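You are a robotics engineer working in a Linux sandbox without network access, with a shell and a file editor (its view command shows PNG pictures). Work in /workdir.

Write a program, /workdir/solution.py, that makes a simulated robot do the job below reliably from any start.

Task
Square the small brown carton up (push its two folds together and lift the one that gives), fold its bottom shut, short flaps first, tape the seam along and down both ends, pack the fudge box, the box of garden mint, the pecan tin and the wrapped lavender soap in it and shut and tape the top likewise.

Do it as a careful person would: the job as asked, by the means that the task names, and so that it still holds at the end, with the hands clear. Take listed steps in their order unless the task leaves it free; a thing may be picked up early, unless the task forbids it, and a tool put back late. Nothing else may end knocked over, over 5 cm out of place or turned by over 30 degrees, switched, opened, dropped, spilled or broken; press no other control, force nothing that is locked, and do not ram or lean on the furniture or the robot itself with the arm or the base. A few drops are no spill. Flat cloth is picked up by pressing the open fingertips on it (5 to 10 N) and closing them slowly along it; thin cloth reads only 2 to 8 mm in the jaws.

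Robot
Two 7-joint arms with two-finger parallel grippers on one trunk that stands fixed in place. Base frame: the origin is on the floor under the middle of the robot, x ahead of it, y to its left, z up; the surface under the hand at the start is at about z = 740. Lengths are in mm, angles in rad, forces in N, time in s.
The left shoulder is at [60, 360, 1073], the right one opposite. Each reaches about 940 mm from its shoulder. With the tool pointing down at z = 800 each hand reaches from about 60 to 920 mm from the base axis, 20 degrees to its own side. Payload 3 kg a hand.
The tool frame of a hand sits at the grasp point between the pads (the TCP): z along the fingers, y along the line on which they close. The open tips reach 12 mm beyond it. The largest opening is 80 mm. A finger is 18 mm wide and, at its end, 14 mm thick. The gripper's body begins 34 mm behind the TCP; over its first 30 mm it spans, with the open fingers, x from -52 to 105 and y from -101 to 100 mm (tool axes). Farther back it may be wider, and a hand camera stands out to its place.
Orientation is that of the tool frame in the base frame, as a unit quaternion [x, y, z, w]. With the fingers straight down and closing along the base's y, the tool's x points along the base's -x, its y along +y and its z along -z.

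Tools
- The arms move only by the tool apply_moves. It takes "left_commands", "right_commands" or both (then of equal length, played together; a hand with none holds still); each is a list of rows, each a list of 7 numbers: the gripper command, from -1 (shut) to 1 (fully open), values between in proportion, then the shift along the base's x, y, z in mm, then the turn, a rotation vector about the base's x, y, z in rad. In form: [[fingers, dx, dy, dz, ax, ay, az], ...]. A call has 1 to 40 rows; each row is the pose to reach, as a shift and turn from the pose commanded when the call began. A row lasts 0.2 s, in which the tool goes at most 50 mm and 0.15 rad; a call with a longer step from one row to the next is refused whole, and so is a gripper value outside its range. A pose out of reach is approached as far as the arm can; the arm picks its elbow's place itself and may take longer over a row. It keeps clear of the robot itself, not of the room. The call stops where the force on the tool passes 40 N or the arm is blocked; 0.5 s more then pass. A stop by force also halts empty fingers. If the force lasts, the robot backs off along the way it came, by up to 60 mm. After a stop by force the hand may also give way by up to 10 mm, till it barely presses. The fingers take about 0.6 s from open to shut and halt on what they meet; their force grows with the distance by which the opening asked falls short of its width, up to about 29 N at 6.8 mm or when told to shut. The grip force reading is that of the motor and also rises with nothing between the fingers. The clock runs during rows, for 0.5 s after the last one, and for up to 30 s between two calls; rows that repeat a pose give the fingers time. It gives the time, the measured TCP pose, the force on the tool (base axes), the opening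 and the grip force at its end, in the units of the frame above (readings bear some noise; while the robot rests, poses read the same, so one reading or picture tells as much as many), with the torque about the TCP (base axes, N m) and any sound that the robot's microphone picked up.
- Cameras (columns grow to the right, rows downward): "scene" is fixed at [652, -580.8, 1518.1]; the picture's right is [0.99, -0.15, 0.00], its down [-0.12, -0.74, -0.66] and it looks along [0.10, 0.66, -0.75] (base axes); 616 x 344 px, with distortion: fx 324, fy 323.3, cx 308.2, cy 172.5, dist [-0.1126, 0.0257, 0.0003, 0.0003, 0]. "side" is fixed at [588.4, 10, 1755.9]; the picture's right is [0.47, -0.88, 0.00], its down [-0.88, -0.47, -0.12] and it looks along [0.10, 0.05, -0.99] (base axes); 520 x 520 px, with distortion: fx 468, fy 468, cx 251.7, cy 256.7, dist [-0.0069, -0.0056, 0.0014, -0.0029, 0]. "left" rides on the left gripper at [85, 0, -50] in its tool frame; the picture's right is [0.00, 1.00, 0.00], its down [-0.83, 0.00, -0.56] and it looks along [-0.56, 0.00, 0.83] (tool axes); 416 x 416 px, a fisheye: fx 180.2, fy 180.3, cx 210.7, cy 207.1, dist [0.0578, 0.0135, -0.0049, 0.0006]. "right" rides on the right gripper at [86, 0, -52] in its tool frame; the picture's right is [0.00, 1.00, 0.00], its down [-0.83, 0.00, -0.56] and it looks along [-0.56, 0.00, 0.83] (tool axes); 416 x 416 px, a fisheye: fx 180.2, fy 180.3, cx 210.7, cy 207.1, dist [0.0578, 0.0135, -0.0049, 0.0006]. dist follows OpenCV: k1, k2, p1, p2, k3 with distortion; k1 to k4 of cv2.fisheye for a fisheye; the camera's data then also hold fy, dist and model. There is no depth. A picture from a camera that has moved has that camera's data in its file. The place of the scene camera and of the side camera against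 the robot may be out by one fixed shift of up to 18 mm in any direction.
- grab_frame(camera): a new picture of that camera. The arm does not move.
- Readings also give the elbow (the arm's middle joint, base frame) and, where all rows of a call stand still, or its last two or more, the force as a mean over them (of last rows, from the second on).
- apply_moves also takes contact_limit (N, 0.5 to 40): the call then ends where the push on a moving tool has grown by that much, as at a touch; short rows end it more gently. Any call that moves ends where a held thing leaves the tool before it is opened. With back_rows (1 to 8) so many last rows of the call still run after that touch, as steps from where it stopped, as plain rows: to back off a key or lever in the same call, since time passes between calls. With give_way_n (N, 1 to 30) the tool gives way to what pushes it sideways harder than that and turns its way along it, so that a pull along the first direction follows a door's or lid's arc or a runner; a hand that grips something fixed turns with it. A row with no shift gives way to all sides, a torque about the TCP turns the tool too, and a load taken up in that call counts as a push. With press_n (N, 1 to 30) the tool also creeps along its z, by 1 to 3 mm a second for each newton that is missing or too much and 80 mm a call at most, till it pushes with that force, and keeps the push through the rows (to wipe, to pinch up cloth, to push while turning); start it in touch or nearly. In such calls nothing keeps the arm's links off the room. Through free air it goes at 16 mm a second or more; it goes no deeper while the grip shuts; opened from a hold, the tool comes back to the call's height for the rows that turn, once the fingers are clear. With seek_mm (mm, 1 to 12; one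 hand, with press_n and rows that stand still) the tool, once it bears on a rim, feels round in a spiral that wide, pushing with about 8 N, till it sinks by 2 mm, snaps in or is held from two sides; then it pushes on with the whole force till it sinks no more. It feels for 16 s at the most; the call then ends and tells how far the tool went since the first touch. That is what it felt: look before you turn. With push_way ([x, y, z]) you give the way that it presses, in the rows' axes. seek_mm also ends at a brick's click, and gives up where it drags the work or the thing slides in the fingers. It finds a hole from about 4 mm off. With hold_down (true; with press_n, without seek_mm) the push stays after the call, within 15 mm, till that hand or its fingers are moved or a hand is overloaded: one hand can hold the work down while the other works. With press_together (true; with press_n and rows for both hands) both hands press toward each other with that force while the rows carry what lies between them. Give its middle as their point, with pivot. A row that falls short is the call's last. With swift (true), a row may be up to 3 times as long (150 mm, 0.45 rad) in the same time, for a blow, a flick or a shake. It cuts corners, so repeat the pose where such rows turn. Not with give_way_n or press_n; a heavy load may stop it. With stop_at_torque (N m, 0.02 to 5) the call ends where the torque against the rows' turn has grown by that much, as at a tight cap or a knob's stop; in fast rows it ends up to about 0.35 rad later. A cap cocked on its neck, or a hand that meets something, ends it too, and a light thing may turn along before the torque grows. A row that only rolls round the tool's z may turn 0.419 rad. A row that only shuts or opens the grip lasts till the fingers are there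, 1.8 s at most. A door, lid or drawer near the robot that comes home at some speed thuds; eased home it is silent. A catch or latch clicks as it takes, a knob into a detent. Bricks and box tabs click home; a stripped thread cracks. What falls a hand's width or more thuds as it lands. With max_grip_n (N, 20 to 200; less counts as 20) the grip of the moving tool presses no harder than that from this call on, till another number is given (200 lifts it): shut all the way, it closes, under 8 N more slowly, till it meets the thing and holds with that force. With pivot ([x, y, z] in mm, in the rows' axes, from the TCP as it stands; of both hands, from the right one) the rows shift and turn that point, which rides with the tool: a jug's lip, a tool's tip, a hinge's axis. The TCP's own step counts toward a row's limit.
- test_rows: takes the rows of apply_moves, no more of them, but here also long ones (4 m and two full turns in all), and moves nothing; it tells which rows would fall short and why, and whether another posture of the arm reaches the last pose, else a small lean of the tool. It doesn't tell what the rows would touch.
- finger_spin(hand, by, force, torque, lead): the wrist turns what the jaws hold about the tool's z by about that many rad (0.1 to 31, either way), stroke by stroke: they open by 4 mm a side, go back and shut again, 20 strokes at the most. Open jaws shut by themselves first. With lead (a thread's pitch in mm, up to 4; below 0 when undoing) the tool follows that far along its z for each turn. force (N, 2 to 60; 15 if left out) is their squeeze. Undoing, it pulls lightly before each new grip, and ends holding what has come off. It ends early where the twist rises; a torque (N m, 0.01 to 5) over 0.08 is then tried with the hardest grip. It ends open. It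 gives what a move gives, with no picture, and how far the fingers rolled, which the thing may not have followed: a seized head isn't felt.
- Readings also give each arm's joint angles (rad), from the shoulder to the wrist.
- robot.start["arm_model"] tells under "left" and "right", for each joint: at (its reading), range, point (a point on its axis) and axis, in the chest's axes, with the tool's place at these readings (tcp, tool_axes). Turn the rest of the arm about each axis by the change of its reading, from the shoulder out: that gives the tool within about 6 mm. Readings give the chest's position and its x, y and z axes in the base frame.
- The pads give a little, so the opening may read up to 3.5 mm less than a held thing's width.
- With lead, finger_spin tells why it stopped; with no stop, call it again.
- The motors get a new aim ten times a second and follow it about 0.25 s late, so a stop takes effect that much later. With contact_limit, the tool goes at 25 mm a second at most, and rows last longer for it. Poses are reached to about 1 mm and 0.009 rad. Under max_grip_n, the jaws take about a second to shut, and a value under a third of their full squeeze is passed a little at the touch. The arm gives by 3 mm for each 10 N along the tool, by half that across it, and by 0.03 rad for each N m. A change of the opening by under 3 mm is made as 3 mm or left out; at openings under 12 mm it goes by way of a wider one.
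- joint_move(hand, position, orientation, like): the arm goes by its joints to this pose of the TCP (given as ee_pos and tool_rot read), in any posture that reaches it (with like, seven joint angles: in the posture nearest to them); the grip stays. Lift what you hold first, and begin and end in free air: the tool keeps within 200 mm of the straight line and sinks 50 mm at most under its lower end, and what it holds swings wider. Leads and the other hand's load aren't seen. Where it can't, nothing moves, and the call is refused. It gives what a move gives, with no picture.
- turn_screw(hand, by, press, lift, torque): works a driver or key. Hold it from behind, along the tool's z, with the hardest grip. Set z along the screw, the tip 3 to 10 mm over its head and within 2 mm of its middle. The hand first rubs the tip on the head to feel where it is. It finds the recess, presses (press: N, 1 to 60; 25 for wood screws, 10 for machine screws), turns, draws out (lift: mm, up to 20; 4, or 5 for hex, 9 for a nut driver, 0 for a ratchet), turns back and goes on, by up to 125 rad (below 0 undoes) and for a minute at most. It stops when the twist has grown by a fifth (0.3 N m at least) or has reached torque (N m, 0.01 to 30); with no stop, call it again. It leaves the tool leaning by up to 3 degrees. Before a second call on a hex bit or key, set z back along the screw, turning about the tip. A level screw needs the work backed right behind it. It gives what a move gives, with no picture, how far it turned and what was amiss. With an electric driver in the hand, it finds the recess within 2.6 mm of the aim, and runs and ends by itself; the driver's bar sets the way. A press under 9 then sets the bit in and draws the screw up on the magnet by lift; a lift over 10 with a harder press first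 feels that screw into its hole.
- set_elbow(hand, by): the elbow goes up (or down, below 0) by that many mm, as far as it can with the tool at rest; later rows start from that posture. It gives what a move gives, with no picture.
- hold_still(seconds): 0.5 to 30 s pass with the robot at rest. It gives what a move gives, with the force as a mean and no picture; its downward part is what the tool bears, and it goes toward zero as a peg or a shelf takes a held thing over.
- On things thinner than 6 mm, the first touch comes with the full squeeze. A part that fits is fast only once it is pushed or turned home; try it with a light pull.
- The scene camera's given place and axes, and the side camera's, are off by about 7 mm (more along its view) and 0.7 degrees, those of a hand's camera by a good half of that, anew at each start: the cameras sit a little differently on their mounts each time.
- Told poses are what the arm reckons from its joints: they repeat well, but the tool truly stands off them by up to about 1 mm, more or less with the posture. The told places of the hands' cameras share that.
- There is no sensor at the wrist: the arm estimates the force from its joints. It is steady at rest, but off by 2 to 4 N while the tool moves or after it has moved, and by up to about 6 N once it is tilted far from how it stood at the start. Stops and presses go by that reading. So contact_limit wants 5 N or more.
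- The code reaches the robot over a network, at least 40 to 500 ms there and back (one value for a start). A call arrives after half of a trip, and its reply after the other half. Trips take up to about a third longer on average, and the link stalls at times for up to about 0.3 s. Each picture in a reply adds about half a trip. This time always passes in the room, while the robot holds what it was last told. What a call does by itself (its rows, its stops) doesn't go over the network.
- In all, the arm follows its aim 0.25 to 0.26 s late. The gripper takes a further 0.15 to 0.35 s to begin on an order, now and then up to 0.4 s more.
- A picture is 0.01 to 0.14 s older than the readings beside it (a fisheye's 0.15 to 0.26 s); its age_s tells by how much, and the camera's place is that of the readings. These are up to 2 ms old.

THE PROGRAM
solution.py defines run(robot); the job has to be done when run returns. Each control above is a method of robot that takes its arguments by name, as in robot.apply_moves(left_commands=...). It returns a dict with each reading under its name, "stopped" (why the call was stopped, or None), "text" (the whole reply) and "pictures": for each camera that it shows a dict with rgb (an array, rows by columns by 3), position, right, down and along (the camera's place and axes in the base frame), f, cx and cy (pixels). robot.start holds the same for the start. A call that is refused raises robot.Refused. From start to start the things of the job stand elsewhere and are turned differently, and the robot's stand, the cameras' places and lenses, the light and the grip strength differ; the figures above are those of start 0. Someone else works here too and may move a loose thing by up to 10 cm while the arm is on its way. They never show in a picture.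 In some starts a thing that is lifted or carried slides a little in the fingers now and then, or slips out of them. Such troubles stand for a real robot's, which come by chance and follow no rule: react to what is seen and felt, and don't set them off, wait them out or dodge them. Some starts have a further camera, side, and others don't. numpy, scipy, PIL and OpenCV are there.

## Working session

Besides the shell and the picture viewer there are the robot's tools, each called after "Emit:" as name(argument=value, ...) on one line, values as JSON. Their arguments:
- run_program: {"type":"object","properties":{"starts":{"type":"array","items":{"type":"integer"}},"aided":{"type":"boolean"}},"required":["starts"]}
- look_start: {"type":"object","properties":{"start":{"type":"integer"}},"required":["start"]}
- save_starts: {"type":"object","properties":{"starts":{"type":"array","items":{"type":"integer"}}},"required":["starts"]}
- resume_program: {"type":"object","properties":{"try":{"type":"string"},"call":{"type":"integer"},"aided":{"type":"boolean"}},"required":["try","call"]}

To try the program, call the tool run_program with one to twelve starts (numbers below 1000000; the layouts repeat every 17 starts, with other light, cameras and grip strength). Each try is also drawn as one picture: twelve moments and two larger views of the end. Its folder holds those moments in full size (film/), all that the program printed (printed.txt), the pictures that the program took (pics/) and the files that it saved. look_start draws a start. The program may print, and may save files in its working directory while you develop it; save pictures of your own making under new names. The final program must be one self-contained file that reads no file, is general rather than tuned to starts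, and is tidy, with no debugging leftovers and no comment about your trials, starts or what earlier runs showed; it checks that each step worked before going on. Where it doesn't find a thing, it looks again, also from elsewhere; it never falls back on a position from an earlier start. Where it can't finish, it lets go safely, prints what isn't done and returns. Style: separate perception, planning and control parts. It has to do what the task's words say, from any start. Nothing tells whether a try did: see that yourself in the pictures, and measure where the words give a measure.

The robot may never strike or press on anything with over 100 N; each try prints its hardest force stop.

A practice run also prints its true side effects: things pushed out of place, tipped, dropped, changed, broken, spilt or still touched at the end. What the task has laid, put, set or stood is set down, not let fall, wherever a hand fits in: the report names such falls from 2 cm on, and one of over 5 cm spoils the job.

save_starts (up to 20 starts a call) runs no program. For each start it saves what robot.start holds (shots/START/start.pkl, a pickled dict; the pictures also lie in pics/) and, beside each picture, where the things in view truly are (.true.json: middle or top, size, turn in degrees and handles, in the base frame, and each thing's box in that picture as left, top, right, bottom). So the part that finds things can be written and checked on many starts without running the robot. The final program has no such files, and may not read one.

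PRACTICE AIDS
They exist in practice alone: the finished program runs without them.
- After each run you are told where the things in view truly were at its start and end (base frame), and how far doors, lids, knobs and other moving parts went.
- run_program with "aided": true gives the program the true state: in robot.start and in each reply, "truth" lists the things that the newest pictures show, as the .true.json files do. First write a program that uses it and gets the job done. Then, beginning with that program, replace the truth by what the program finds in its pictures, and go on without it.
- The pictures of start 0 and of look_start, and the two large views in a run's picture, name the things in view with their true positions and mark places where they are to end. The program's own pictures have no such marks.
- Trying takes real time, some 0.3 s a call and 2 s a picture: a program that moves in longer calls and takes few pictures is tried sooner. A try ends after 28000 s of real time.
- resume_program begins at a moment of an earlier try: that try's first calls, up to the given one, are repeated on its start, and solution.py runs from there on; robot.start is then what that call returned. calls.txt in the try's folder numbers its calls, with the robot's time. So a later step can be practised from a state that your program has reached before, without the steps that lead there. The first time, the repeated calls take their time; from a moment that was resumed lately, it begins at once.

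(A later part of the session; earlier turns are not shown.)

```bash
cd /workdir; cat src/d_planning.py
```

```text
# ======================================================================================
# Planning: places for the carton
# ======================================================================================

ACROSS, ALONG = -90.0, -20.0
FLAT_OUTLINE = cuboid(FLAT_LENGTH, FLAT_WIDTH, 1, 25).points[:, :2]
SQUARING_ROOM = np.array([(-212, -40), (-212, -10), (-212, 10), (-212, 40), (205, 0), (220, 0)])


def shortfall(value, wanted):
    return np.maximum(wanted - value, 0) ** 2


def crowding(table, places, points, wanted):
    """How far these points of a thing fall short of the wanted room, at each x, y and heading."""
    x, y, heading = np.moveaxis(np.asarray(places, float)[..., None], -2, 0)
    c, s = np.cos(np.radians(heading)), np.sin(np.radians(heading))
    u, v = points.T
    room = table.room(np.stack([x + u * c - v * s, y + u * s + v * c], -1))
    return shortfall(room, wanted).sum(-1)


def squaring_place(table, carton, slack):
    """A place where the flat carton can be squared: its own, if that is within slack of the best."""
    best = vec(max(table.edge + 95, 650), -130, ACROSS - 4)
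    grid = grid_of(range(-30, 31, 15), range(-100, 101, 10), range(-20, 21, 4))
    places = np.vstack([place_of(carton), best + grid])
    costs = ((((places - best) / (25, 60, 9)) ** 2).sum(1)
             + crowding(table, places, FLAT_OUTLINE, 15) / 100
             + crowding(table, places, SQUARING_ROOM, 15) / 30)
    costs[places[:, 0] < table.edge + 75] += 100
    costs[0] -= slack
    return carton.moved(*places[costs.argmin()])


def sliding_way(table, carton, goal):
    """Places along a way on which the flat carton passes the other things."""
    start, end = place_of(carton), place_of(goal)
    end[2] = start[2] + wrap(end[2] - start[2])
    middle = (start + end) / 2
    turns = vec(-0.5, 0, 0.5) * (end[2] - start[2])
    vias = middle + grid_of(range(-40, 41, 20), range(-120, 121, 20), turns)
    vias = vias[vias[:, 0] >= min(start[0], end[0], table.edge + 80) - 1]
    ways = np.concatenate([np.linspace(start, vias, 8, False), np.linspace(vias, end, 9)])
    costs = crowding(table, ways, FLAT_OUTLINE, 15).sum(0) + ((vias - middle) ** 2).sum(1) / 10
    return ways[:, costs.argmin()]


def working_place(table, carton, heading, room):
    """A place near the table's front edge, in the left hand's reach, with this much room around it."""
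    best = vec(max(table.edge + 125, 620), -110, heading)
    places = best + grid_of((0, -15, -30, -40), range(-110, 90, 5), [0])
    stretch = np.linalg.norm(places[:, :2] - shoulder('left')[:2], axis=1)
    costs = (crowding(table, places, np.zeros((1, 2)), room) + 3 * shortfall(814 - stretch, 0)
             + ((places - best) ** 2 / (3, 20, 1)).sum(1))
    return carton.moved(*places[costs.argmin()])


def packing_place(table, carton, items):
    """A place that the left hand reaches and that leaves it room to take the things."""
    def cost(place):
        goal = carton.moved(*place)
        total = ((place - best) ** 2 / (20, 20, 10)).sum()
        for packing in PACKINGS:
            total += shortfall(clearance(goal, packing.grip(items[packing.kind], goal)), 30)
            total += shortfall(spare_reach('left', packing.release(goal).at_height(900)), 35)
        return total
    best = vec(max(table.edge + 115, 620), -100, ACROSS - 15)
    places = best + grid_of((0, -20, -40), range(-100, 21, 10), (0, 8, 16, 24))
    return carton.moved(*min(places, key=cost))


# ======================================================================================
# Planning: poses of the hands
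# ======================================================================================

CAMERA_IN_HAND = vec(85, 0, -50)
FINGERTIP = vec(9, 14, 12)
HAND_BODY = np.array([(x, y, z) for z in (-34, -115) for x, y in (
    *((x, y) for x in (-20, 20) for y in (-101, -60, 60, 101)),
    *((x, y) for x in (-52, 65, 110) for y in (-30, 30)))])
WRIST, WRIST_OFFSET, ARM = 210.0, 88.0, 715.0


def shoulder(hand):
    return vec(60, 360 * SIDE[hand], 1073)


def spare_reach(hand, pose):
    x, y, z = pose.R.T @ (pose.p - shoulder(hand))
    return ARM - math.hypot(math.hypot(x, y) - WRIST_OFFSET, z - WRIST)


def clearance(carton, pose):
    """How far the hand's body stays from the open carton with its long flaps spread."""
    return carton.beyond(pose.p + HAND_BODY @ pose.R.T, LENGTH + 2 * CARD, WIDTH + 2 * FLAP).min()


def within_reach(hand, pose):
    toward = unit(at_height(shoulder(hand) - pose.p, 0))
    return pose.shifted(toward * max(0, 30 - spare_reach(hand, pose)))


def looking(hand, target, side, away, height):
    """A hand whose camera looks at the target from this heading, so far away and so high."""
    eye = target + level(side) * away + Z * height
    for lean in np.linspace(max(0.0, math.degrees(math.atan2(away, height)) - 16), -10, 6):
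        R = downward(level(side), lean)
        pose = Pose(eye - R @ CAMERA_IN_HAND, R, 80)
        if spare_reach(hand, pose) > 30:
            break
    return within_reach(hand, pose)


SURVEY_SHIFTS = (vec(0, 0, 0), vec(70, -60, -30), vec(-90, 60, 0))


def surveying(hand, shift):
    return Pose(vec(620, 170 if hand == 'left' else -300, 1170) + shift, DOWN, 80)


def parked(hand):
    return Pose(vec(560, 240 if hand == 'left' else -360, 1130), DOWN, 80)


def calibration_poses(carton):
    return [[within_reach(hand, Pose(vec(carton.x - 15, carton.y + 175 * SIDE[hand], z),
                                     about(Z, -SIDE[hand] * twist) @ DOWN, 80)) for hand in HANDS]
            for z, twist in ((1000, 90), (900, 160), (900, 20))]


def watching_poses(carton, side=110):
    return [looking(hand, carton.centre, SIDE[hand] * side, 240, 280) for hand in HANDS]


def tape_watching_poses(carton):
    """One camera on the near end and the seam, the other on the far end and the seam."""
    return [looking('left', carton.top - carton.u * 80, carton.heading + 130, 170, 200),
            looking('right', carton.top + carton.u * 90, carton.heading - 50, 170, 170)]


def touching(point, normal, R, grip=0.0):
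    """The pose in which the fingertips meet a surface with this normal at this point."""
    corner = -np.clip(R.T @ normal * 8, -1, 1) * (FINGERTIP + Y * grip / 2)
    return Pose(point - R @ at_height(corner, FINGERTIP[2]), R, grip)


def carried(pose, start, end):
    """The pose that rides with a thing from one of its places to another."""
    turn = about(Z, end.heading - start.heading)
    return pose._replace(p=vec(end.x, end.y, 0) + turn @ (pose.p - vec(start.x, start.y, 0)),
                         R=turn @ pose.R)


def carrying(pose, start, *stations):
    """The way of a hand that takes a thing from its place through others."""
    way = []
    for a, b in zip((start, *stations), stations):
        count = 1 + int(max(abs(b.heading - a.heading) / 3.5, distance(a, b) / 15))
        way += [carried(pose, start, start.moved(*place))
                for place in np.linspace(place_of(a), place_of(b), count + 1)[1:]]
    return way


def squaring_slide(carton, goal):
    """Stations that end with a pull to the left, in which the table's drag squares the open tube."""
    return [goal.moved(goal.x, min(carton.y, goal.y - 80), goal.heading), goal]


def dragging(carton, way):
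    """Two fingertips that press on the flat carton and take it along the way."""
    left = 90 - (way[-1, 2] - way[0, 2]) / 2
    for nearer in range(0, 81, 20):
        middle = vec(carton.x - nearer, carton.y, TABLE + 2 * CARD - 5.5)
        poses = [touching(middle + out * (90 - nearer / 4), Z, downward(out, 12 + nearer / 8))
                 for out in (level(left), -level(left))]
        if min(map(spare_reach, HANDS, poses)) > 15:
            break
    return [[carried(pose, carton, carton.moved(*place)) for pose in poses] for place in way]


def flattening(carton, poses, first):
    """The way on which fingertips that rest on the half open tube press it flat."""
    radii = [min(WIDTH, (pose.p - carton.centre) @ carton.u + FLAT_LENGTH / 2) for pose in poses]
    return [[pose.shifted((Z * sin(corner) + carton.u * (cos(corner) - 1)) * radius)
             for pose, radius in zip(poses, radii)] for corner in np.arange(2, first + 2, 2)[::-1]]


class Squaring:
    """The poses for squaring: the left hand pushes one fold, the right one lifts the other."""

    def __init__(self, carton):
        self.u = carton.u
        self.start = carton.point((LENGTH + WIDTH * cos(carton.corner)) / 2, 0, TABLE + CARD)
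        x, y, _ = self.end(88) - self.u * (LENGTH / 2 + WIDTH * cos(88))
        self.squared = replace(carton, x=x, y=y, corner=88)

    def end(self, corner):
        """The point under the lifted fold, which moves toward the left hand as the tube gets square."""
        return self.start - self.u * np.interp(corner, (55, 88), (0, 60))

    def _fingertip(self, point, way, lean):
        R = downward(way, -lean)
        return Pose(point - R @ (FINGERTIP * (1, 0, 1)), R, 0)

    def pushing(self, corner, squeeze):
        lean = float(np.clip(corner - 18, 0, 52))
        height = 1.5 + 18 * sin(lean) + min(lean / 6, 3)
        fold = self.end(corner) - self.u * (LENGTH + WIDTH * cos(corner))
        inward = squeeze - CARD * sin(corner) + max(0, height - 5) * cos(corner) / sin(corner)
        return self._fingertip(fold + self.u * inward + Z * (height - CARD), self.u, lean)

    def lifting(self, corner, squeeze):
        fold = self.end(corner) + Z * WIDTH * sin(corner)
        return self._fingertip(fold + self.u * (CARD * sin(corner) - squeeze) - Z * 7.2, -self.u, -4)

    def both(self, corner, squeeze):
        return self.pushing(corner, squeeze), self.lifting(corner, squeeze)

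    def clawing(self, corner, along=0.0, up=0.0):
        """The open hand over the lifted fold: one pad behind it, the other fingertip on top."""
        R = tool_axes(-Z * cos(15) - self.u * sin(15), -self.u)
        fold = (self.end(corner) + Z * (WIDTH * sin(corner) + CARD + up)
                + self.u * (CARD * sin(corner) + along))
        return Pose(fold - self.u * 70 / cos(15) - R @ vec(0, 35, FINGERTIP[2]), R, 70)

    def overbending(self, corner, up):
        along = WIDTH * (cos(corner) - cos(88)) - 4
        if corner > 90:
            along -= 18 * cos(corner) / sin(corner)
        return self.clawing(corner, along, up)


def standing_up(carton):
    """The right hand takes the lying tube by its upper near flap and stands it on its far flaps."""
    away = carton.v
    hinge = carton.centre + (Z * (WIDTH * sin(carton.corner) + CARD) - away * LONG_HEIGHT) / 2
    hinge += carton.u * WIDTH / 2 * cos(carton.corner)
    pinch = Pose(hinge - away * 53, about(Z, -8) @ tool_axes(away, -Z), 0)
    pivot = carton.point(0, FLAT_WIDTH / 2, TABLE)
    way = []
    for angle in range(5, 91, 5):
        turn = about(carton.u, -angle)
        back = (FLAT_WIDTH + WIDTH + CARD) / 2 * min(1, angle / 45)
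        way.append(Pose(pivot - away * back + turn @ (pinch.p - pivot), turn @ pinch.R, 0))
    return pinch, way


def flap_plane(carton, flap, angle):
    """A flap's hinge, the way out along the flap at this angle, and its outer face's normal."""
    hinge, inward = carton.hinge(flap)
    return hinge, Z * cos(angle) + inward * sin(angle), Z * sin(angle) - inward * cos(angle)


def pinching(carton, flap, angle, camera_way, out=55):
    hinge, along, _ = flap_plane(carton, flap, angle)
    return Pose(hinge + along * out, tool_axes(-along, cross(camera_way, along)), 0)


def on_short_flaps(carton, angle, gap=0.0, out=None):
    """Both hands, shut, on the outer faces of the short flaps, turned so as to pass each other."""
    poses = []
    for flap in (NEAR_END, FAR_END):
        hinge, along, normal = flap_plane(carton, flap, angle)
        inward = carton.hinge(flap)[1]
        side = cross(Z, inward)
        R = about(side, -15) @ downward(side * sin(50) - inward * cos(50))
        reach = out or np.interp(angle, (0, 50, 90, 135), (62, 55, 38, 36))
        poses.append(touching(hinge + along * reach + normal * (CARD / 2 + gap) - side * 14,
                              normal, R))
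    return poses


def on_long_flaps(carton, angle, gap=0.0):
    """Both hands, half open, on the outer faces of the long flaps."""
    poses = []
    for flap in LONG_FLAPS:
        hinge, along, normal = flap_plane(carton, flap, angle)
        R = downward(-carton.hinge(flap)[1], 25)
        point = hinge + along * np.interp(angle, (0, 50, 90), (60, 56, 40)) + normal * (CARD / 2 + gap)
        corner = vec(-np.clip((65 - angle) / 7, -1, 1), 0, 1) * FINGERTIP
        poses.append(Pose(point - R @ corner, R, 50))
    return poses


def inside_long_flaps(carton, angle, gap=0.0):
    """Both hands, half open, on the inner faces of the long flaps."""
    poses = []
    for flap in LONG_FLAPS:
        hinge, along, normal = flap_plane(carton, flap, angle)
        point = hinge + along * np.interp(-angle, (0, 60, 110), (56, 52, 48)) - normal * (CARD / 2 + gap)
        poses.append(touching(point, -normal, downward(-carton.hinge(flap)[1], 8), 50))
    return poses


def holding_shut(carton):
    """The open left hand across the near end of the seam, a fingertip on each long flap."""
    return touching(carton.top - carton.u * 70, Z, downward(-carton.u, 40)).opened(80)


def shoving(carton, goal):
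    """The open right hand presses on the shut carton and takes it to the goal."""
    press = touching(carton.top - Z * 8, Z, downward(-carton.u, 15)).opened(80)
    return [press, *carrying(press, carton, goal)]


def steadying(carton):
    """The left hand on the left long flap, clear of the tape gun's way."""
    return touching(carton.top + carton.v * 58, Z, downward(carton.v, 30)).opened(40)


class Rolling:
    """Both hands squeeze the long walls and roll the carton a quarter turn away from the robot."""

    def __init__(self, carton):
        self.v, self.start = carton.v, carton.centre
        u = carton.u
        if carton.stance == ON_FLAPS:
            self.camera, self.leans, self.lift = unit(Z - u), (10, 0), 45
            self.hold = self.camera * 9 - u * 35
            self.after = replace(carton.moved(*carton.point(15, 0, 0)[:2], carton.heading),
                                 stance=ON_END, flaps=carton.other_flaps, other_flaps=(90,) * 4)
        else:
            self.camera, self.leans, self.lift = -u, (0, 10), 25
            self.hold = Z * 45 - u * 44
            self.after = replace(carton.moved(*carton.point(-15, 0, 0)[:2], carton.heading),
                                 stance=UPRIGHT)

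    def hands(self, centre, angle, gap):
        turn = about(self.v, angle)
        lean, camera = np.interp(angle, (0, 90), self.leans), turn @ self.camera
        poses = []
        for side in (self.v, -self.v):
            fingers = -side * cos(lean) - camera * sin(lean)
            R = tool_axes(fingers, cross(fingers, camera))
            point = centre + turn @ self.hold + side * (WIDTH / 2 + CARD + gap)
            poses.append(Pose(point - R @ (FINGERTIP * (1, 0, 1)), R, 60))
        return poses

    def way(self, gap):
        high = self.start + Z * self.lift
        over = at_height(self.after.centre, high[2])
        return [self.hands(high + (over - high) * angle / 90, angle, gap) for angle in range(0, 91, 5)]


GUN_GRIP, GUN_ROLLER = vec(-32, -17.5, -2), vec(143, -48.5, 0)
GUN_HANDLE = 22.0
GUN_NOSE = ((-29, 10), (-25, 12))


def gun_axes(heading, pitch):
    """The gun stood up in its working plane, its nose pitched down."""
    return about(Z, heading) @ about(Y, pitch) @ about(X, 90)


def gun_close_looks(carton, gun):
    target = gun.part(0, 0, 0)
    height = 220 if carton.beyond(target, LENGTH, WIDTH) > 150 else 300
    return [looking('right', target, gun.facing(60).heading + side, 50, height)
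            for side in (180, 140)]


def reaching(point):
    """The right hand's shut fingertips at a point, leaning as much as it takes to get there."""
    inward = unit(at_height(shoulder('right') - point, 0))
    poses = [touching(point, Z, downward(inward, lean)) for lean in range(10, 46, 7)]
    return next((pose for pose in poses if spare_reach('right', pose) > 25), poses[-1])


def gun_toppling(gun):
    """A push at the roll of a gun that is on its back, which lays it on its plate."""
    return [reaching(gun.point(30, across, TABLE + 85)) for across in (80, -30)]


def gun_turning_place(carton, home):
    x, y, _ = carton.point(0, 0, 0) + unit(home.point(0, 0, 0) - carton.point(0, 0, 0)) * 320
    return home.moved(x, y, home.heading)


def gun_pulling(gun, goal):
    """Fingertips that press on the roll's core and pull the lying gun to the goal."""
    core = at_height(gun.part(37.5, 9, 0), TABLE + 58 - 5)
    return [reaching(core), reaching(goal.point(0, 0, core[2]))]


def gun_flipping(gun, goal):
    """A grip on the tail of a gun that is plate up, and the way that turns it end over end: the
    handle swivels between the pads, so the gun hangs nose down before it is laid on its plate."""
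    side = -1 if 40 < gun.heading < 80 else 1

    def hand(p, camera_way, lean):
        return Pose(p, downward(camera_way * side, lean * side), 0)
    tail, high = vec(-135, -17.5, 0), gun.point(0, 0, TABLE + 335)
    down = [hand(goal.part(*tail) + (goal.u * (1 - cos(angle)) + Z * sin(angle)) * 305, -goal.u,
                 min(60, 15 + 0.75 * angle)) for angle in range(80, -1, -10)]
    return [hand(gun.part(*tail), gun.u, -15), hand(high, gun.u, 0), hand(high, -goal.u, 0), *down]


def gun_sliding(gun, turning_place, home):
    """A grip on the handle, and the way that turns the lying gun where it can and slides it home."""
    gun = gun.facing(20, 360)
    grip = Pose(gun.part(-45, *GUN_GRIP[1:]), about(Z, gun.heading + 180 * (gun.heading < -80)) @ DOWN, 0)
    turn = [replace(turning_place, heading=gun.heading), turning_place]
    return [grip, *carrying(grip, gun, *(turn if abs(gun.heading - home.heading) > 30 else []), home)]


def gun_raising(gun):
    """From the grip on the lying gun, the way that stands it up while its nose slides on the table."""
    whole = Rotation.from_matrix(gun_axes(0, 50)).as_rotvec()
    grip = gun.point(*GUN_GRIP[:2], 0)
    for pull in range(0, 161, 20):
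        way = []
        for share in np.linspace(0, 1, 21):
            axes = (about(Z, gun.heading + wrap(ALONG - gun.heading) * min(1, share * 1.5))
                    @ Rotation.from_rotvec(whole * share).as_matrix())
            up = axes[2]
            lowest = min((GUN_ROLLER + Z * z - GUN_GRIP) @ up - radius * math.hypot(up[0], up[1])
                         for z, radius in GUN_NOSE)
            height = TABLE - lowest + max(0, share - 0.65) * 160
            way.append(Pose(at_height(grip - X * pull * min(1, share * 1.5), height), axes @ DOWN, 0))
        if min(spare_reach('right', pose) for pose in way[4:]) > 25:
            break
    return way


def taping(carton, along, up, pitch):
    """The right hand with the gun's roller in the plane of the seam, from the middle of the top."""
    axes = gun_axes(carton.heading, pitch)
    roller = carton.top + carton.u * along + Z * up
    return Pose(roller + axes @ (GUN_GRIP - GUN_ROLLER), axes @ DOWN, 0)


def taping_way(carton, *stations):
    """The poses from one station of the roller to the next, each as along, up and pitch."""
    return [taping(carton, *station) for start, end in zip(stations, stations[1:])
            for station in np.linspace(start, end, 2 + int(abs(end[2] - start[2]) / 8))[1:]]


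class Packing(NamedTuple):
    """How an item is held and where it goes. The palm only fits in the middle of the carton, so the
    things lie in two stacks side by side, and the hand leans to keep its camera over the wall."""
    kind: Kind
    lengthwise: bool
    lean: float
    off_middle: float
    across: float
    release_height: float
    foot: float

    @property
    def span(self):
        return self.kind.length if self.lengthwise else self.kind.width

    def grip(self, item, carton):
        """The handiest pose in which the left hand can take the item beside the carton."""
        outward = heading_of(item.point(0, 0, 0) - shoulder('left'))
        if self.kind is TIN:
            ways = [level(outward + 15)]
        else:
            ways = [item.v, -item.v] if self.lengthwise else [item.u, -item.u]

        def pose(way, extra_lean):
            p = item.point(0, 0, item.foot + self.kind.height + 2) + way * self.off_middle
            return Pose(p, downward(way, -self.lean - extra_lean), min(80, self.span + 22))

        def cost(choice):
            way, extra_lean = choice
            return (abs(wrap(heading_of(way) - outward - 80)) + 20 * extra_lean
                    + shortfall(spare_reach('left', pose(*choice)), 25)
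                    + shortfall(clearance(carton, pose(*choice)), 20))
        return pose(*min(((way, extra_lean) for way in ways for extra_lean in (0, 5, 10)), key=cost))

    def close_looks(self, carton, item):
        grip = self.grip(item, carton).opened(80)
        return [within_reach('left', grip.shifted(Z * height - grip.R[:, 0] * 40))
                for height in (190, 135)]

    def release(self, carton):
        return Pose(carton.point(0, self.across, self.release_height),
                    downward(carton.v, -self.lean), 0)

    def way_in(self, carton):
        """Down past the rim nearer to the middle, and only then out toward the wall."""
        release = self.release(carton)
        inner = release.shifted(-carton.v * 10 * np.sign(self.across - self.off_middle))
        past_rim = carton.top[2] + self.kind.height - 4
        return [inner.at_height(900), inner.at_height(past_rim), release.at_height(past_rim - 8),
                release]

    def packed(self, carton):
        x, y, _ = carton.point(0, self.across - self.off_middle, 0)
        return Item(x, y, carton.heading + (0 if self.lengthwise else 90), self.kind, self.foot)


PACKINGS = (Packing(FUDGE, False, 12, 27, -6, 790, 747), Packing(MINT, True, 24, 0, 40, 789, 747),
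            Packing(TIN, False, 18, 0, 40, 827, 787), Packing(SOAP, False, 10, 25, -8, 800, 779))
```

```bash
cd /workdir; cat src/c_perception.py src/e_control.py
```

```text
# ======================================================================================
# Perception
# ======================================================================================

FINGERS_IN_PICTURE = np.array([(0, 416), (0, 300), (70, 290), (115, 240), (160, 245), (160, 322),
                               (262, 322), (262, 245), (305, 240), (350, 290), (416, 300),
                               (416, 416)], np.int32)
HUES = {'card': (49.5, 75, 0.12, 0.75), 'table': (15, 49.5, 0.1, 0.8), 'red': (-35, 14, 0.5, 9),
        'green': (92, 175, 0.15, 9), 'purple': (-95, -35, 0.15, 9), 'blue': (-160, -100, 0.18, 9),
        'orange': (35, 72, 0.75, 9)}
LABELLED = ('red', 'green', 'purple')


def ramp(value, middle, width):
    return np.clip((value - middle) / width + 0.5, 0, 1)


def closed(image, size):
    return cv2.morphologyEx(image, cv2.MORPH_CLOSE, np.ones((size, size)))


def hulls(mask):
    """The convex hull of each cluster of marked pixels."""
    clusters, _ = cv2.findContours(closed(mask.astype(np.uint8), 31), cv2.RETR_EXTERNAL,
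                                   cv2.CHAIN_APPROX_SIMPLE)
    filled = np.zeros(mask.shape, np.float32)
    for cluster in clusters:
        cv2.fillConvexPoly(filled, cv2.convexHull(cluster), 1)
    return filled


def sample(image, pixels):
    """The image's values at these pixels, which may come in any shape."""
    flat = pixels.reshape(-1, 2).astype(np.float32)
    padded = np.resize(flat, (len(flat) // 1024 + 1, 1024, 2))
    values = cv2.remap(image, padded, None, cv2.INTER_LINEAR, borderMode=cv2.BORDER_REPLICATE)
    return values.reshape(-1, *image.shape[2:])[:len(flat)].reshape(
        pixels.shape[:-1] + image.shape[2:])


class Camera:
    """What is learnt about a hand's camera: its colour cast and how it sits on its mount."""

    def __init__(self, picture):
        palm = np.median(picture['rgb'][350:380, 150:270].reshape(-1, 3), 0)
        self.balance = (palm.mean() / palm).astype(np.float32)
        self.mount = np.zeros(6)


class View:
    """A picture of a hand's camera."""

    def __init__(self, picture, camera):
        self.picture, self.camera = picture, camera
        self.rgb = cv2.GaussianBlur(picture['rgb'].astype(np.float32), (0, 0), 0.7) * camera.balance
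        red, green, blue = np.log(cv2.GaussianBlur(self.rgb, (0, 0), 0.7) + 3).transpose(2, 0, 1)
        self.hue = np.degrees(np.arctan2(green - blue, red - green))
        self.saturation = np.hypot(green - blue, red - green)
        self.free = np.zeros(self.hue.shape, np.float32)
        cv2.circle(self.free, (round(picture['cx']), round(picture['cy'])), 198, 1, -1)
        cv2.fillPoly(self.free, [FINGERS_IN_PICTURE], 0)
        self.brightness = green - np.median(green[self.free > 0])
        self.told_axes = np.column_stack([picture['right'], picture['down'], picture['along']])
        self._likeness = {}

    @property
    def eye(self):
        return self.picture['position'] + self.told_axes @ self.camera.mount[:3]

    def project(self, points):
        turn = cv2.Rodrigues(np.radians(self.camera.mount[3:]))[0]
        x, y, z = np.moveaxis((points - self.eye) @ (self.told_axes @ turn), -1, 0)
        r = np.hypot(x, y) + 1e-9
        angle = np.arctan2(r, z)
        scale = angle * np.polyval([*self.picture['dist'][::-1], 1], angle * angle) / r
        return np.stack([self.picture['cx'] + self.picture['f'] * x * scale,
                         self.picture['cy'] + self.picture['fy'] * y * scale], -1)

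    def like(self, colour):
        """How much each pixel looks like a thing of this colour, from 0 to 1."""
        if colour not in self._likeness:
            if colour == 'white':
                likeness = self._whitish()
            else:
                likeness = np.max([self._tinted(each) for each in colour.split(' or ')], 0)
            if colour in LABELLED:
                label = self._whitish() * hulls(likeness > 0.5)
                likeness = closed(np.maximum(likeness, label), 7)
            self._likeness[colour] = likeness
        return self._likeness[colour]

    def _whitish(self):
        """White, or in a shadow at least paler and brighter than what is around it."""
        saturation, brightness = (cv2.GaussianBlur(image, (0, 0), 18)
                                  for image in (self.saturation, self.brightness))
        return (ramp(np.maximum(0.17, 0.7 * saturation), self.saturation, 0.06)
                * ramp(self.brightness, np.minimum(0, brightness), 0.3))

    def _tinted(self, colour):
        low, high, pale, deep = HUES[colour]
        return (ramp(self.hue, low, 8) * ramp(-self.hue, -high, 8)
                * ramp(self.saturation, pale, 0.08) * ramp(-self.saturation, -deep, 0.1))


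class Edges:
    """The points on a model's edges that a view shows, and which of them are on its outline."""

    def __init__(self, view, blocks, cover=(), only=None):
        self.view = view
        eye = view.eye
        parts = []
        for k, (shape, centre, axes) in enumerate(blocks):
            if only is None or k in only:
                rays = shape.points - axes.T @ (eye - centre)
                rim = (rays * shape.faces_a).sum(1) * (rays * shape.faces_b).sum(1) < 0
                out = np.cross(shape.tangents[rim], rays[rim])
                out *= np.sign((out * (shape.faces_a + shape.faces_b)[rim]).sum(1))[:, None]
                parts.append((np.full(rim.sum(), k), shape.points[rim], out @ axes.T))
        self.block, self.local, out = map(np.concatenate, zip(*parts))
        out /= np.linalg.norm(out, axis=1)[:, None] + 1e-9
        points = self.placed(blocks)
        depth = np.linalg.norm(points - eye, axis=1)

        def gap(rays, among):
            return (np.min([block.entry(eye, rays) for block in among], 0) - 1) * depth
        behind = gap(points + 2.5 * out - eye, blocks)
        shown = ((gap(points - eye, [*blocks, *cover]) > -1) & (behind > 8)
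                 & (sample(view.free, view.project(points)) > 0.9))
        self.block, self.local = self.block[shown], self.local[shown]
        self.points, self.out = points[shown], out[shown]
        self.outline = np.isinf(np.minimum(behind, gap(points + 6 * out - eye, blocks)))[shown]
        self.pixels = view.project(self.points)
        normals = view.project(self.points + self.out) - self.pixels
        self.normals = normals / np.linalg.norm(normals, axis=1)[:, None]

    def placed(self, blocks):
        centres = np.array([block.centre for block in blocks])[self.block]
        axes = np.array([block.axes for block in blocks])[self.block]
        return centres + np.einsum('nij,nj->ni', axes, self.local)

    def across(self, image, offsets):
        """The image along the normal of each edge point, so many pixels outward from it."""
        pixels = self.pixels[:, None] + self.normals[:, None] * np.asarray(offsets)[:, None]
        along = self.normals[:, None, ::-1] * (1.3, -1.3)
        return sum(sample(image, pixels + along * k) for k in (-1, 0, 1)) / 3

    def strength(self, colour, offsets):
        """How clearly the picture has the expected edge at these offsets."""
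        inside, outside = (self.across(self.view.rgb, offsets + d) for d in (-0.8, 0.8))
        step = np.linalg.norm(inside - outside, axis=2)
        brightness = self.across(self.view.rgb, [-2, 0, 2]).mean((1, 2))
        like = self.view.like(colour)
        gate = self.across(like, offsets - 2.2) * np.where(
            self.outline[:, None], 1 - self.across(like, offsets + 2.2), 0.7)
        return step / (brightness[:, None] + 30) * (gate + 0.15)

    def support(self):
        """For each point, whether the picture has an edge of card there: below 0 if it hasn't."""
        strength = self.strength('card', np.arange(-1.5, 1.6, 0.75)).max(1)
        return np.minimum(strength / 0.15, 1) - 0.4

    def match(self, colour, reach):
        """Finds the edges in the picture, within reach pixels, and weighs them."""
        offsets = np.arange(-reach - 0.5, reach + 0.6, 0.25)
        strength = self.strength(colour, offsets)
        best = (strength * np.exp(-0.5 * (offsets / reach) ** 2)).argmax(1)
        rows = np.arange(len(best))
        inside, outside = (self.across(self.view.rgb, offsets + d) for d in (-0.8, 0.8))
        step = np.linalg.norm(inside - outside, axis=2)
        best = np.where(np.abs(offsets - offsets[best, None]) <= 1, step, 0).argmax(1)
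        self.found = self.pixels + self.normals * offsets[best, None]
        self.weights = np.sqrt(np.clip(strength[rows, best] / 0.12, 0, 1))

    def misses(self, blocks):
        pixels = self.view.project(self.placed(blocks))
        return ((pixels - self.found) * self.normals).sum(1) * self.weights


def agreement(views, thing, cover=(), only=None):
    """How well the thing's outline parts its colour from the rest: near 1 if it is there."""
    contrasts = []
    for view in views:
        edges = Edges(view, thing.blocks(), cover, only)
        inside, outside = edges.across(view.like(thing.colour), [-2.5, 2.5]).T
        contrasts += list((inside - outside)[edges.outline])
    return np.sum(contrasts) / max(len(contrasts), 20)


def search(views, thing, span, step, turns, cover=()):
    """The place on a grid about the thing where its outline fits the pictures best."""
    xs, ys = (np.arange(-(half // step), half // step + 1) * step for half in span)
    shifts = grid_of(xs, ys, [0])[:, None]
    likes = [(cv2.GaussianBlur(view.like(thing.colour), (0, 0), 1.0) - 0.3) * view.free
             for view in views]
    best, best_score = thing, -np.inf
    for turn in turns:
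        turned = replace(thing, heading=thing.heading + turn)
        scores = np.zeros(len(shifts))
        for view, like in zip(views, likes):
            edges = Edges(view, turned.blocks(), cover)
            chosen = np.flatnonzero(edges.outline)
            if len(chosen) >= 8:
                chosen = chosen[np.linspace(0, len(chosen) - 1, 40).astype(int)]
                for side in (-1, 1):
                    points = edges.points[chosen] + edges.out[chosen] * side * (1 + 0.6 * step)
                    scores -= side * sample(like, view.project(points + shifts)).mean(1)
        if scores.max() > best_score:
            dx, dy, _ = shifts[scores.argmax(), 0]
            best, best_score = turned.moved(thing.x + dx, thing.y + dy, turned.heading), scores.max()
    return best


def refine(views, colour, build, spreads, cover=(), reaches=(5, 3, 2, 1.5)):
    """Fits the changes that build takes, each about as large as its spread, to the edges."""
    changes = np.zeros(len(spreads))
    for reach in reaches:
        edges = [Edges(view, build(changes).blocks(), cover) for view in views]
        edges = [each for each in edges if len(each.points)]
        for each in edges:
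            each.match(colour, reach)

        def misses(trial):
            blocks = build(trial).blocks()
            return np.concatenate([each.misses(blocks) for each in edges] + [np.zeros(0)])
        base = misses(changes)
        slopes = np.column_stack([(misses(changes + nudge) - base) * 100
                                  for nudge in np.diag(spreads / 100)])
        step = np.zeros(len(spreads))
        for _ in range(8):
            weighted = slopes.T / (1 + ((base + slopes @ step) * 3 / reach) ** 2)
            step = -np.linalg.solve(weighted @ slopes + np.eye(len(step)),
                                    weighted @ base + changes / spreads)
        changes = changes + step * spreads
    return build(changes)


def refine_place(views, thing, cover=()):
    def build(changes):
        return thing.moved(*place_of(thing) + changes)
    return refine(views, thing.colour, build, vec(20, 20, 10), cover)


def calibrate(views, carton):
    """Learns how the cameras sit on their mounts from several views of the flat carton."""
    cameras = list({id(view.camera): view.camera for view in views}.values())

    def build(changes):
        for camera, mount in zip(cameras, changes[3:].reshape(-1, 6)):
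            camera.mount = mount
        return carton.moved(*place_of(carton) + changes[:3])
    spreads = np.r_[20, 20, 10, np.tile([3, 3, 3, 0.3, 0.3, 0.3], len(cameras))]
    return refine(views, carton.colour, build, spreads, reaches=(8, 6, 4, 3, 2, 1.5))


def find_flat_carton(views):
    """The flat carton, with +u toward the fold that lifts, which is the farther from the slots."""
    carton = search(views, Carton(700, -100, -90), (200, 350), 16, range(-90, 90, 6))
    carton = refine_place(views, search(views, carton, (16, 16), 4, range(-6, 7, 2)))
    if agreement(views, carton) < 0.5:
        return None

    def slot_darkness(carton):
        along = np.arange(-12, 13)
        points = np.array([[carton.point(WIDTH - (LENGTH + WIDTH) / 2 + u, side * v, TABLE + 9)
                            for side in (1, -1) for v in range(60, 120, 4)] for u in along])
        profiles = [sample(view.brightness, view.project(points)).mean(1) for view in views]
        return sum(np.median(profile) - profile.min() for profile in profiles)
    return max(carton, replace(carton, heading=wrap(carton.heading + 180)), key=slot_darkness)


MAP_X, MAP_Y, MAP_STEP = 380.0, -700.0, 4.0


class Table:
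    """Where the table's front edge is, and how far each place on it is from other things."""

    def __init__(self, views, carton, tray):
        xs, ys = MAP_X + MAP_STEP * np.arange(200), MAP_Y + MAP_STEP * np.arange(300)
        grid = np.stack(np.meshgrid(xs, ys, [TABLE], indexing='ij'), -1)[:, :, 0]
        steps, bare = [], 0
        for view in views:
            pixels = view.project(grid)
            free = sample(view.free, pixels)
            colours = np.log(sample(view.rgb, pixels) + 10)
            steps.append(np.linalg.norm(colours[2:] - colours[:-2], axis=2) * free[1:-1])
            bare = np.maximum(bare, sample(view.like('table'), pixels) * free)
        middle = (ys > -500) & (ys < 300)
        self.edge = xs[1 + np.percentile(sum(steps)[:80, middle], 40, axis=1).argmax()]
        taken = ((bare < 0.3) & (carton.beyond(grid, FLAT_LENGTH, FLAT_WIDTH) > 10)
                 & (grid[..., 0] > self.edge + 12)) | (tray.beyond(grid, TRAY_SIDE, TRAY_SIDE) < 0)
        taken = cv2.morphologyEx(taken.astype(np.uint8), cv2.MORPH_OPEN, np.ones((4, 4), np.uint8))
        self.distances = cv2.distanceTransform(1 - taken, cv2.DIST_L2, 5) * MAP_STEP

    def room(self, points):
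        """The distance of each point from the nearest other thing, seen from above."""
        return sample(self.distances, (points[..., 1::-1] - (MAP_Y, MAP_X)) / MAP_STEP)


def find_item(kind, views, near, span, cover=(), foot=TRAY_FLOOR):
    """The item near this place, or None. In the shade of a cover it need not show as well."""
    turns = [0] if kind is TIN else range(-90, 90, 15)
    item = search(views, Item(near[0], near[1], 0, kind, foot), span, 6, turns, cover)
    item = refine_place(views, search(views, item, (6, 6), 3, (-8, -4, 0, 4, 8), cover), cover)
    return item if agreement(views, item, cover) > kind.agreement * (0.6 if cover else 1) else None


def find_gun(views, near, span):
    """The tape gun near this place, or None. One that has fallen over is traced from its handle."""
    def fit(gun, span):
        return refine_place(views, search(views, gun, span, 3, range(-12, 13, 3)))

    def merit(gun):
        roll, handle = (agreement(views, gun, only=[part]) for part in (0, 1))
        if gun.stance == ON_BACK:
            inside = gun.blocks()[0].shape.points * 0.7 @ gun.axes.T + gun.blocks()[0].centre
            roll = 0.3 + np.mean([sample(view.like('orange') * view.free, view.project(inside))
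                                  for view in views])
        return min(roll, handle)
    gun = fit(search(views, Gun(near[0], near[1], 0), span, 10, range(-180, 180, 10)), (12, 12))
    if merit(gun) > 0.6:
        return gun
    handle = search(views, Handle(near[0], near[1], 0), np.add(span, 100), 8, range(-90, 90, 10))
    for stance in (ON_PLATE, PLATE_UP, ON_BACK):
        gun = max((fit(handle.gun(stance, turn), (30, 30)) for turn in (0, 180)), key=merit)
        if merit(gun) > 0.45:
            return gun
    return None


def scan_flap(views, carton, flap):
    """The carton with this flap at the angle that the pictures bear out best."""
    def support(angle):
        blocks = carton.with_flaps([flap], angle).blocks()
        return (sum(Edges(view, blocks, only=[4 + flap]).support().sum() for view in views)
                - ((angle - carton.flaps[flap]) / 60) ** 2)
    return carton.with_flaps([flap], max(range(-100, 101, 4), key=support))


def with_corner(carton, corner):
    """The lying carton opened to another angle, with the same wall resting where it did."""
    x, y, _ = carton.point(WIDTH / 2 * (cos(corner) - cos(carton.corner)), 0, 0)
    return replace(carton, x=x, y=y, corner=corner)


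def fit_carton(views, guess, loose):
    """The carton close to the guess, with the angles of the flaps that may stand anyhow."""
    carton = search(views, guess, (20, 20), 5, range(-9, 10, 3))
    if carton.stance == LYING:
        carton = max((with_corner(carton, corner) for corner in (carton.corner, *range(2, 120, 6))),
                     key=partial(agreement, views))
    carton = refine_place(views, carton)
    for flap in loose:
        carton = scan_flap(views, carton, flap)

    def build(changes):
        return replace(carton.moved(*place_of(carton) + changes[:3]),
                       corner=carton.corner + changes[3], flaps=tuple(carton.flaps + changes[4:8]),
                       other_flaps=tuple(carton.other_flaps + changes[8:]))
    spreads = np.r_[10, 10, 5, 3, [5 if flap in loose else 1 for flap in range(4)], [1] * 4]
    return refine(views, 'card', build, spreads, reaches=(4, 3, 2, 1.5))


def find_carton(views, guesses, loose):
    """The carton at or near one of the guesses, the likeliest of them first; or None."""
    def merit(carton):
        edges = [Edges(view, carton.blocks()) for view in views]
        inner = sum(each.support()[~each.outline].sum() for each in edges)
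        return agreement(views, carton) + inner / 500
    stances = {guess.stance: guess for guess in reversed(guesses)}
    fits = [max((fit_carton(views, guess, loose) for guess in stances.values()), key=merit)]
    if agreement(views, fits[0]) > 0.66:
        return fits[0]
    if guesses[0].stance == LYING:
        guesses = [replace(guesses[0], corner=corner) for corner in (2, 22, 40, 60, 86)]
    elif guesses[0].corner < 80:
        guesses = [*guesses, replace(guesses[0], corner=86)]
    rough = [search(views, guess, (156, 156), 12, range(-50, 51, 10)) for guess in guesses]
    rough = [search(views, each, (12, 12), 4, (-4, 0, 4)) for each in rough]
    rough.sort(key=partial(agreement, views), reverse=True)
    fits += [fit_carton(views, guess, loose) for guess in rough[:3]]
    best = max(fits, key=merit)
    return best if agreement(views, best) > 0.55 else None


def tape_shares(views, carton):
    """On what share of the seam and of its run down each end the pictures show tape."""
    top, u = carton.top, carton.u
    seam = [top + u * along for along in range(-95, 96, 10)]
    ends = [[top + side * u * (LENGTH / 2 + CARD) - Z * down for down in range(12, 41, 4)]
            for side in (1, -1)]
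    shares = []
    for points, normal in zip((seam, *ends), (Z, u, -u)):
        points = np.array(points)[:, None] + carton.v * vec(-8, 8, -48, 48)[:, None]
        taped = np.zeros(len(points), bool)
        for view in views:
            if unit(view.eye - points.mean((0, 1))) @ normal > 0.15:
                red, _, blue = np.moveaxis(np.log(sample(view.rgb, view.project(points)) + 3), -1, 0)
                warmth = red - blue
                taped |= warmth[:, :2].min(1) - warmth[:, 2:].mean(1) > 0.15
        shares.append(taped.mean())
    return shares


# ======================================================================================
# Control
# ======================================================================================

ABOVE_THINGS, SINKING_STEP = 1000.0, 17.0
MID_TWIST = {'left': -78.0, 'right': 62.0}
USUAL_JOINTS = {'left': [-0.1, 0.0, 0.6, 2.0, 0.4, 0.8, -0.9],
                'right': [0.8, -0.3, -0.7, 2.2, 0.2, 0.9, -1.2]}
HAND_FORWARD_JOINTS = [0.6, 0.45, 0.0, 2.45, -2.3, 1.4, 1.4]


def swing_and_twist(hand, R):
    """A rotation as its swing from straight down and its twist within the wrist's range."""
    axis = np.cross(-Z, R[:, 2])
    size = np.linalg.norm(axis)
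    swing = axis / size * math.atan2(size, -R[2, 2]) if size > 1e-9 else axis
    rest = Rotation.from_rotvec(-swing).as_matrix() @ R @ DOWN.T
    twist = wrap(heading_of(rest[:, 0]) - MID_TWIST[hand]) + MID_TWIST[hand]
    return vec(swing[0], swing[1], twist)


def turning(hand, start, end):
    """The rotation at a share of the way between two, never through the wrist's stop."""
    if min(start[2, 2], end[2, 2]) > -0.5:
        whole = Rotation.from_matrix(end @ start.T).as_rotvec()
        return lambda share: Rotation.from_rotvec(whole * share).as_matrix() @ start
    a, b = swing_and_twist(hand, start), swing_and_twist(hand, end)

    def rotation(share):
        x, y, twist = a + (b - a) * share
        return Rotation.from_rotvec((x, y, 0)).as_matrix() @ about(Z, twist) @ DOWN
    return rotation


def angle_between(A, B):
    return Rotation.from_matrix(B @ A.T).magnitude()


class Arms:
    """Moves the hands through poses and keeps the newest readings."""

    def __init__(self, robot):
        self.robot = robot
        self.reading = robot.start
        self.heard = []
        self.aim = {hand: self.measured(hand) for hand in HANDS}

    def measured(self, hand):
        R = Rotation.from_quat(self.reading[hand + '_tool_rot']).as_matrix()
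        return Pose(vec(*self.reading[hand + '_ee_pos']), R, self.width(hand))

    def width(self, hand):
        return self.reading[hand + '_gripper_width']

    def force(self, hand):
        return vec(*self.reading[hand + '_ft_force'])

    def joints(self, hand):
        return list(self.reading[hand + '_joint angles'])

    def holds(self, hand):
        return self.aim[hand].grip == 0 and self.width(hand) > 12

    def move(self, left=None, right=None, step=47.0, turn=0.135, may_stop=False, **options):
        """Takes the hands through a pose or a list of poses each; says if they got there."""
        ways = {hand: [way] if isinstance(way, Pose) else list(way)
                for hand, way in zip(HANDS, (left, right)) if way is not None}
        rows = self._rows(ways, step, turn)
        self.heard = []
        for first in range(0, max(map(len, rows.values())), 40):
            fault = self._play({hand: rows[hand][first:first + 40] for hand in rows}, options)
            if fault and may_stop:
                return False
            if fault:
                raise fault
        return True

    def move_one(self, hand, way, **options):
        return self.move(**{hand: way}, **options)

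    def move_pairs(self, pairs, **options):
        return self.move([pair[0] for pair in pairs], [pair[1] for pair in pairs], **options)

    def set_grip(self, hand, grip, **options):
        self.move_one(hand, self.aim[hand].opened(grip), **options)

    def wait(self, seconds):
        self.reading = self.robot.hold_still(seconds=seconds)

    def swing(self, hand, pose, joints=None):
        """Takes a hand through free air by its joints, into the usual posture or the one given."""
        try:
            self.reading = self.robot.joint_move(
                hand=hand, position=pose.p.tolist(), like=joints or USUAL_JOINTS[hand],
                orientation=Rotation.from_matrix(pose.R).as_quat().tolist())
        except self.robot.Refused as refusal:
            raise OutOfReach(str(refusal)) from None
        fault = self.reading['stopped']
        self.aim[hand] = (self.measured(hand) if fault else pose).opened(self.aim[hand].grip)
        if fault:
            raise Trouble(fault)

    def travel(self, left=None, right=None):
        """Takes the hands through free air: straight, or by their joints where these run out."""
        try:
            self.move(left, right)
        except OutOfReach:
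            for hand, pose in zip(HANDS, (left, right)):
                if pose:
                    self.swing(hand, pose)

    def unwind(self, hand):
        """Puts the arm back in its usual posture, with the hand where it is."""
        if abs(self.joints(hand)[2] - USUAL_JOINTS[hand][2]) > 0.45:
            with suppress(OutOfReach):
                self.swing(hand, self.aim[hand])

    def picture(self, hand):
        return self.robot.grab_frame(camera=hand)['pictures'][hand]

    def _rows(self, ways, step, turn):
        rows = {hand: [] for hand in ways}
        last = {hand: self.aim[hand] for hand in ways}
        for k in range(max(map(len, ways.values()))):
            goal = {hand: way[min(k, len(way) - 1)] for hand, way in ways.items()}
            turns = {hand: turning(hand, last[hand].R, goal[hand].R) for hand in ways}
            count = 1
            for hand in ways:
                samples = [turns[hand](i / 6) for i in range(7)]
                rate = 6 * max(map(angle_between, samples, samples[1:]))
                shift = goal[hand].p - last[hand].p
                sinking = -shift[2] / SINKING_STEP * (goal[hand].p[2] < ABOVE_THINGS)
                count = max(count, math.ceil(max(np.linalg.norm(shift) / step, rate / turn, sinking)))
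            for hand in ways:
                a, b = last[hand], goal[hand]
                rows[hand] += [Pose(a.p + (b.p - a.p) * i / count, turns[hand](i / count), b.grip)
                               for i in range(1, count + 1)]
            last = goal
        return rows

    def _play(self, rows, options):
        """One call of the robot; gives what went wrong in it, if anything did."""
        commands = {}
        for hand, poses in rows.items():
            aim = self.aim[hand]
            commands[hand + '_commands'] = [
                [float(np.clip(pose.grip / 40 - 1, -1, 1)), *(pose.p - aim.p).tolist(),
                 *Rotation.from_matrix(pose.R @ aim.R.T).as_rotvec().tolist()] for pose in poses]
        self.reading = self.robot.apply_moves(**commands, **options)
        text = self.reading['text']
        for line in text.splitlines():
            if 'heard:' in line:
                self.heard += line.split('heard:')[1].replace(',', ' ').split()
        fault = self.reading['stopped'] and Trouble(self.reading['stopped'])
        for hand, poses in rows.items():
            self.aim[hand] = poses[-1]
            miss = np.linalg.norm(self.measured(hand).p - poses[-1].p)
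            if not fault and 'out of reach' in text and miss > 6:
                fault = OutOfReach('a hand could not reach its place')
        if fault:
            for hand in rows:
                self.aim[hand] = self.measured(hand).opened(self.aim[hand].grip)
        return fault
```

```bash
cd /workdir; cat dev/mk.py dev/sub.py dev/rep.sh dev/lk.py; ls dev; cat dev/x.py; cat dev/x_drop.py; cat dev/x3.py
```

```text
"""mk.py [last=N] [truth=1] [from=RUN:CALL] [loud=N] [extra=file] | final"""
import sys,glob,pickle,base64
a=dict(x.split('=') for x in sys.argv[1:] if '=' in x)
src=''.join(open(f).read() for f in sorted(glob.glob('/workdir/src/[a-z]_*.py')))
if 'final' not in sys.argv:
    state=None; first=0; call=0
    if 'from' in a:
        r,call=a['from'].split(':'); S=pickle.load(open(glob.glob(f'/workdir/runs/{r}*/states.pkl')[0],'rb')); call=int(call); first,s=S[call]; state=base64.b64encode(pickle.dumps(s)).decode()
    src+="\nUSE_TRUTH=%s; FIRST=%s; LAST=%s; LOUD=%s; CALL0=%d\nSTATE=%r\n"%(a.get('truth',0),a.get('first',first),a.get('last',99),a.get('loud',22),call,state)+open('/workdir/dev/hook.py').read()
    if 'extra' in a: src+=open(a['extra']).read()
compile(src,'s','exec'); open('/workdir/solution.py','w').write(src)
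def sub(p,pairs):
    p='/workdir/'+p; s=open(p).read()
    for a,b in pairs:
        assert s.count(a)==1,(p,a,s.count(a))
        s=s.replace(a,b)
    open(p,'w').write(s)
def cut(p,a,b,new):
    p='/workdir/'+p; s=open(p).read(); i=s.index(a); j=s.index(b,i) if b else len(s)
    open(p,'w').write(s[:i]+new+s[j:])
#!/bin/bash
# rep.sh RUN [pattern]: condensed printouts
for d in /workdir/runs/$1*; do echo "#### $(basename $d)"; grep -v '^\.\.\.\.' $d/printed.txt | grep -E "${2:-.}" | cut -c1-${3:-190}; done
from pv import *
import pickle
def views_of(L):
    out=[]
    for p,(b,m) in zip(L['pics'],L['cams']):
        c=Camera(p); c.balance=b; c.mount=m; out.append(View(p,c))
    return out
def looks(run): return pickle.load(open(sorted(glob.glob(f'/workdir/runs/{run}*/looks.pkl'),key=len)[0],'rb'))
def say(c): return '%s(%.0f,%.0f,%.0f) c%.0f F%s'%(c.stance[-4:],c.x,c.y,c.heading,c.corner,[round(a) for a in c.flaps]) if c else 'None'
br.py
cal.py
cam.py
e1.py
e10.py
e11.py
e12.py
e13.py
e14.py
e15.py
e16.py
e17.py
e18.py
e19.py
e2.py
e20.py
e21.py
e22.py
e23.py
e24.py
e25.py
e26.py
e27.py
e28.py
e3.py
e4.py
e5.py
e6.py
e7.py
e8.py
e9.py
hook.py
ik.py
lay.py
lib0.py
lk.py
mk.py
mont.py
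p.py
pv.py
rc.py
reach.py
reg.py
rep.sh
ri.py
sub.py
survey.py
t.py
tr.py
up.py
x.py
x2.py
x3.py
x_chunk.py
x_drop.py

_lay=Job.lay_tape
def lay_tape(self,hold):
    mv=self.arms.move; c0=self.carton; last=[None]
    def move(*a,**k):
        o=mv(*a,**k); T={t['name']:t for t in self.arms.reading.get('truth') or []}; c=true_carton(T,c0)
        if c:
            d=vec((c.centre-c0.centre)@c0.u,(c.centre-c0.centre)@c0.v,c.heading-c0.heading)
            if last[0] is None or np.abs(d-last[0]).max()>1.2: print('    YAW line',sys._getframe(1).f_lineno-_lay.__code__.co_firstlineno,d,self.arms.force('left').round(),self.arms.force('right').round()); last[0]=d
        return o
    self.arms.move=move
    try: _lay(self,hold)
    finally: self.arms.move=mv
Job.lay_tape=lay_tape

_play=Arms._play; _press=Job.press_tape_on; D={'rows':0,'contact':False,'done':False}
def press(self,*a): D['contact']=True; return _press(self,*a)
Job.press_tape_on=press
def play(self,rows,options):
    if 'N' not in D: D['N']=DROP or 13+int(abs(self.robot.start['pictures']['scene']['rgb'].astype(int).sum()))%62; print('DROP planned at row',D['N'])
    if len(rows)==2 and self.holds('right'): D['contact']=False
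    if D['done'] or D['contact'] or 'right' not in rows or not self.holds('right'): return _play(self,rows,options)
    n=len(rows['right']); k=D['N']-D['rows']; D['rows']+=n
    if k>n: return _play(self,rows,options)
    D['done']=True; fr=sys._getframe(1)
    while fr and type(fr.f_locals.get('self')).__name__!='Job': fr=fr.f_back
    r={h:x[:k]+[x[min(k,len(x))-1]]*3 for h,x in rows.items()}; r['right'][k-1:]=[p.opened(40) for p in r['right'][k-1:]]
    _play(self,r,options); self.wait(1.5); t={t['name']:t for t in self.reading.get('truth') or []}.get('blue tape gun')
    print('DROP in',fr.f_code.co_name,'row',k,'of',n,'at',self.aim['right'].p,'->',t and (t['centre'],t['yaw'],t['tilt'],t['handles']))
    return Trouble('dropped')
Arms._play=play

def shot(self,tag):
    v=self.view('right'); DEV['log'].append(dict(pics=[v.picture],what=tag,n=DEV['n'],cams=[(v.camera.balance,v.camera.mount)],T=dict(DEV['T']),pose=tuple(self.arms.measured('right'))))
def probe(self):
    arms=self.arms; self.make_room_for('right'); gun=self.find_gun(); way=gun_raising(gun)
    for s in (100,60,30,15,7,0):
        self.grip_gun(way[0].shifted(-gun.u*s)); self.shot('s%d'%s)
        if s: self.let_gun_go()
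    arms.move(right=way); self.shot('up')
    arms.move(right=taping(self.carton,142,-FAR_DOWN,108).shifted(-self.carton.v*130)); self.shot('ready')
    arms.move(right=taping(self.carton,142,-FAR_DOWN,108)); self.shot('ready2')
    raise SystemExit
Job.tape=probe; Job.shot=shot
```

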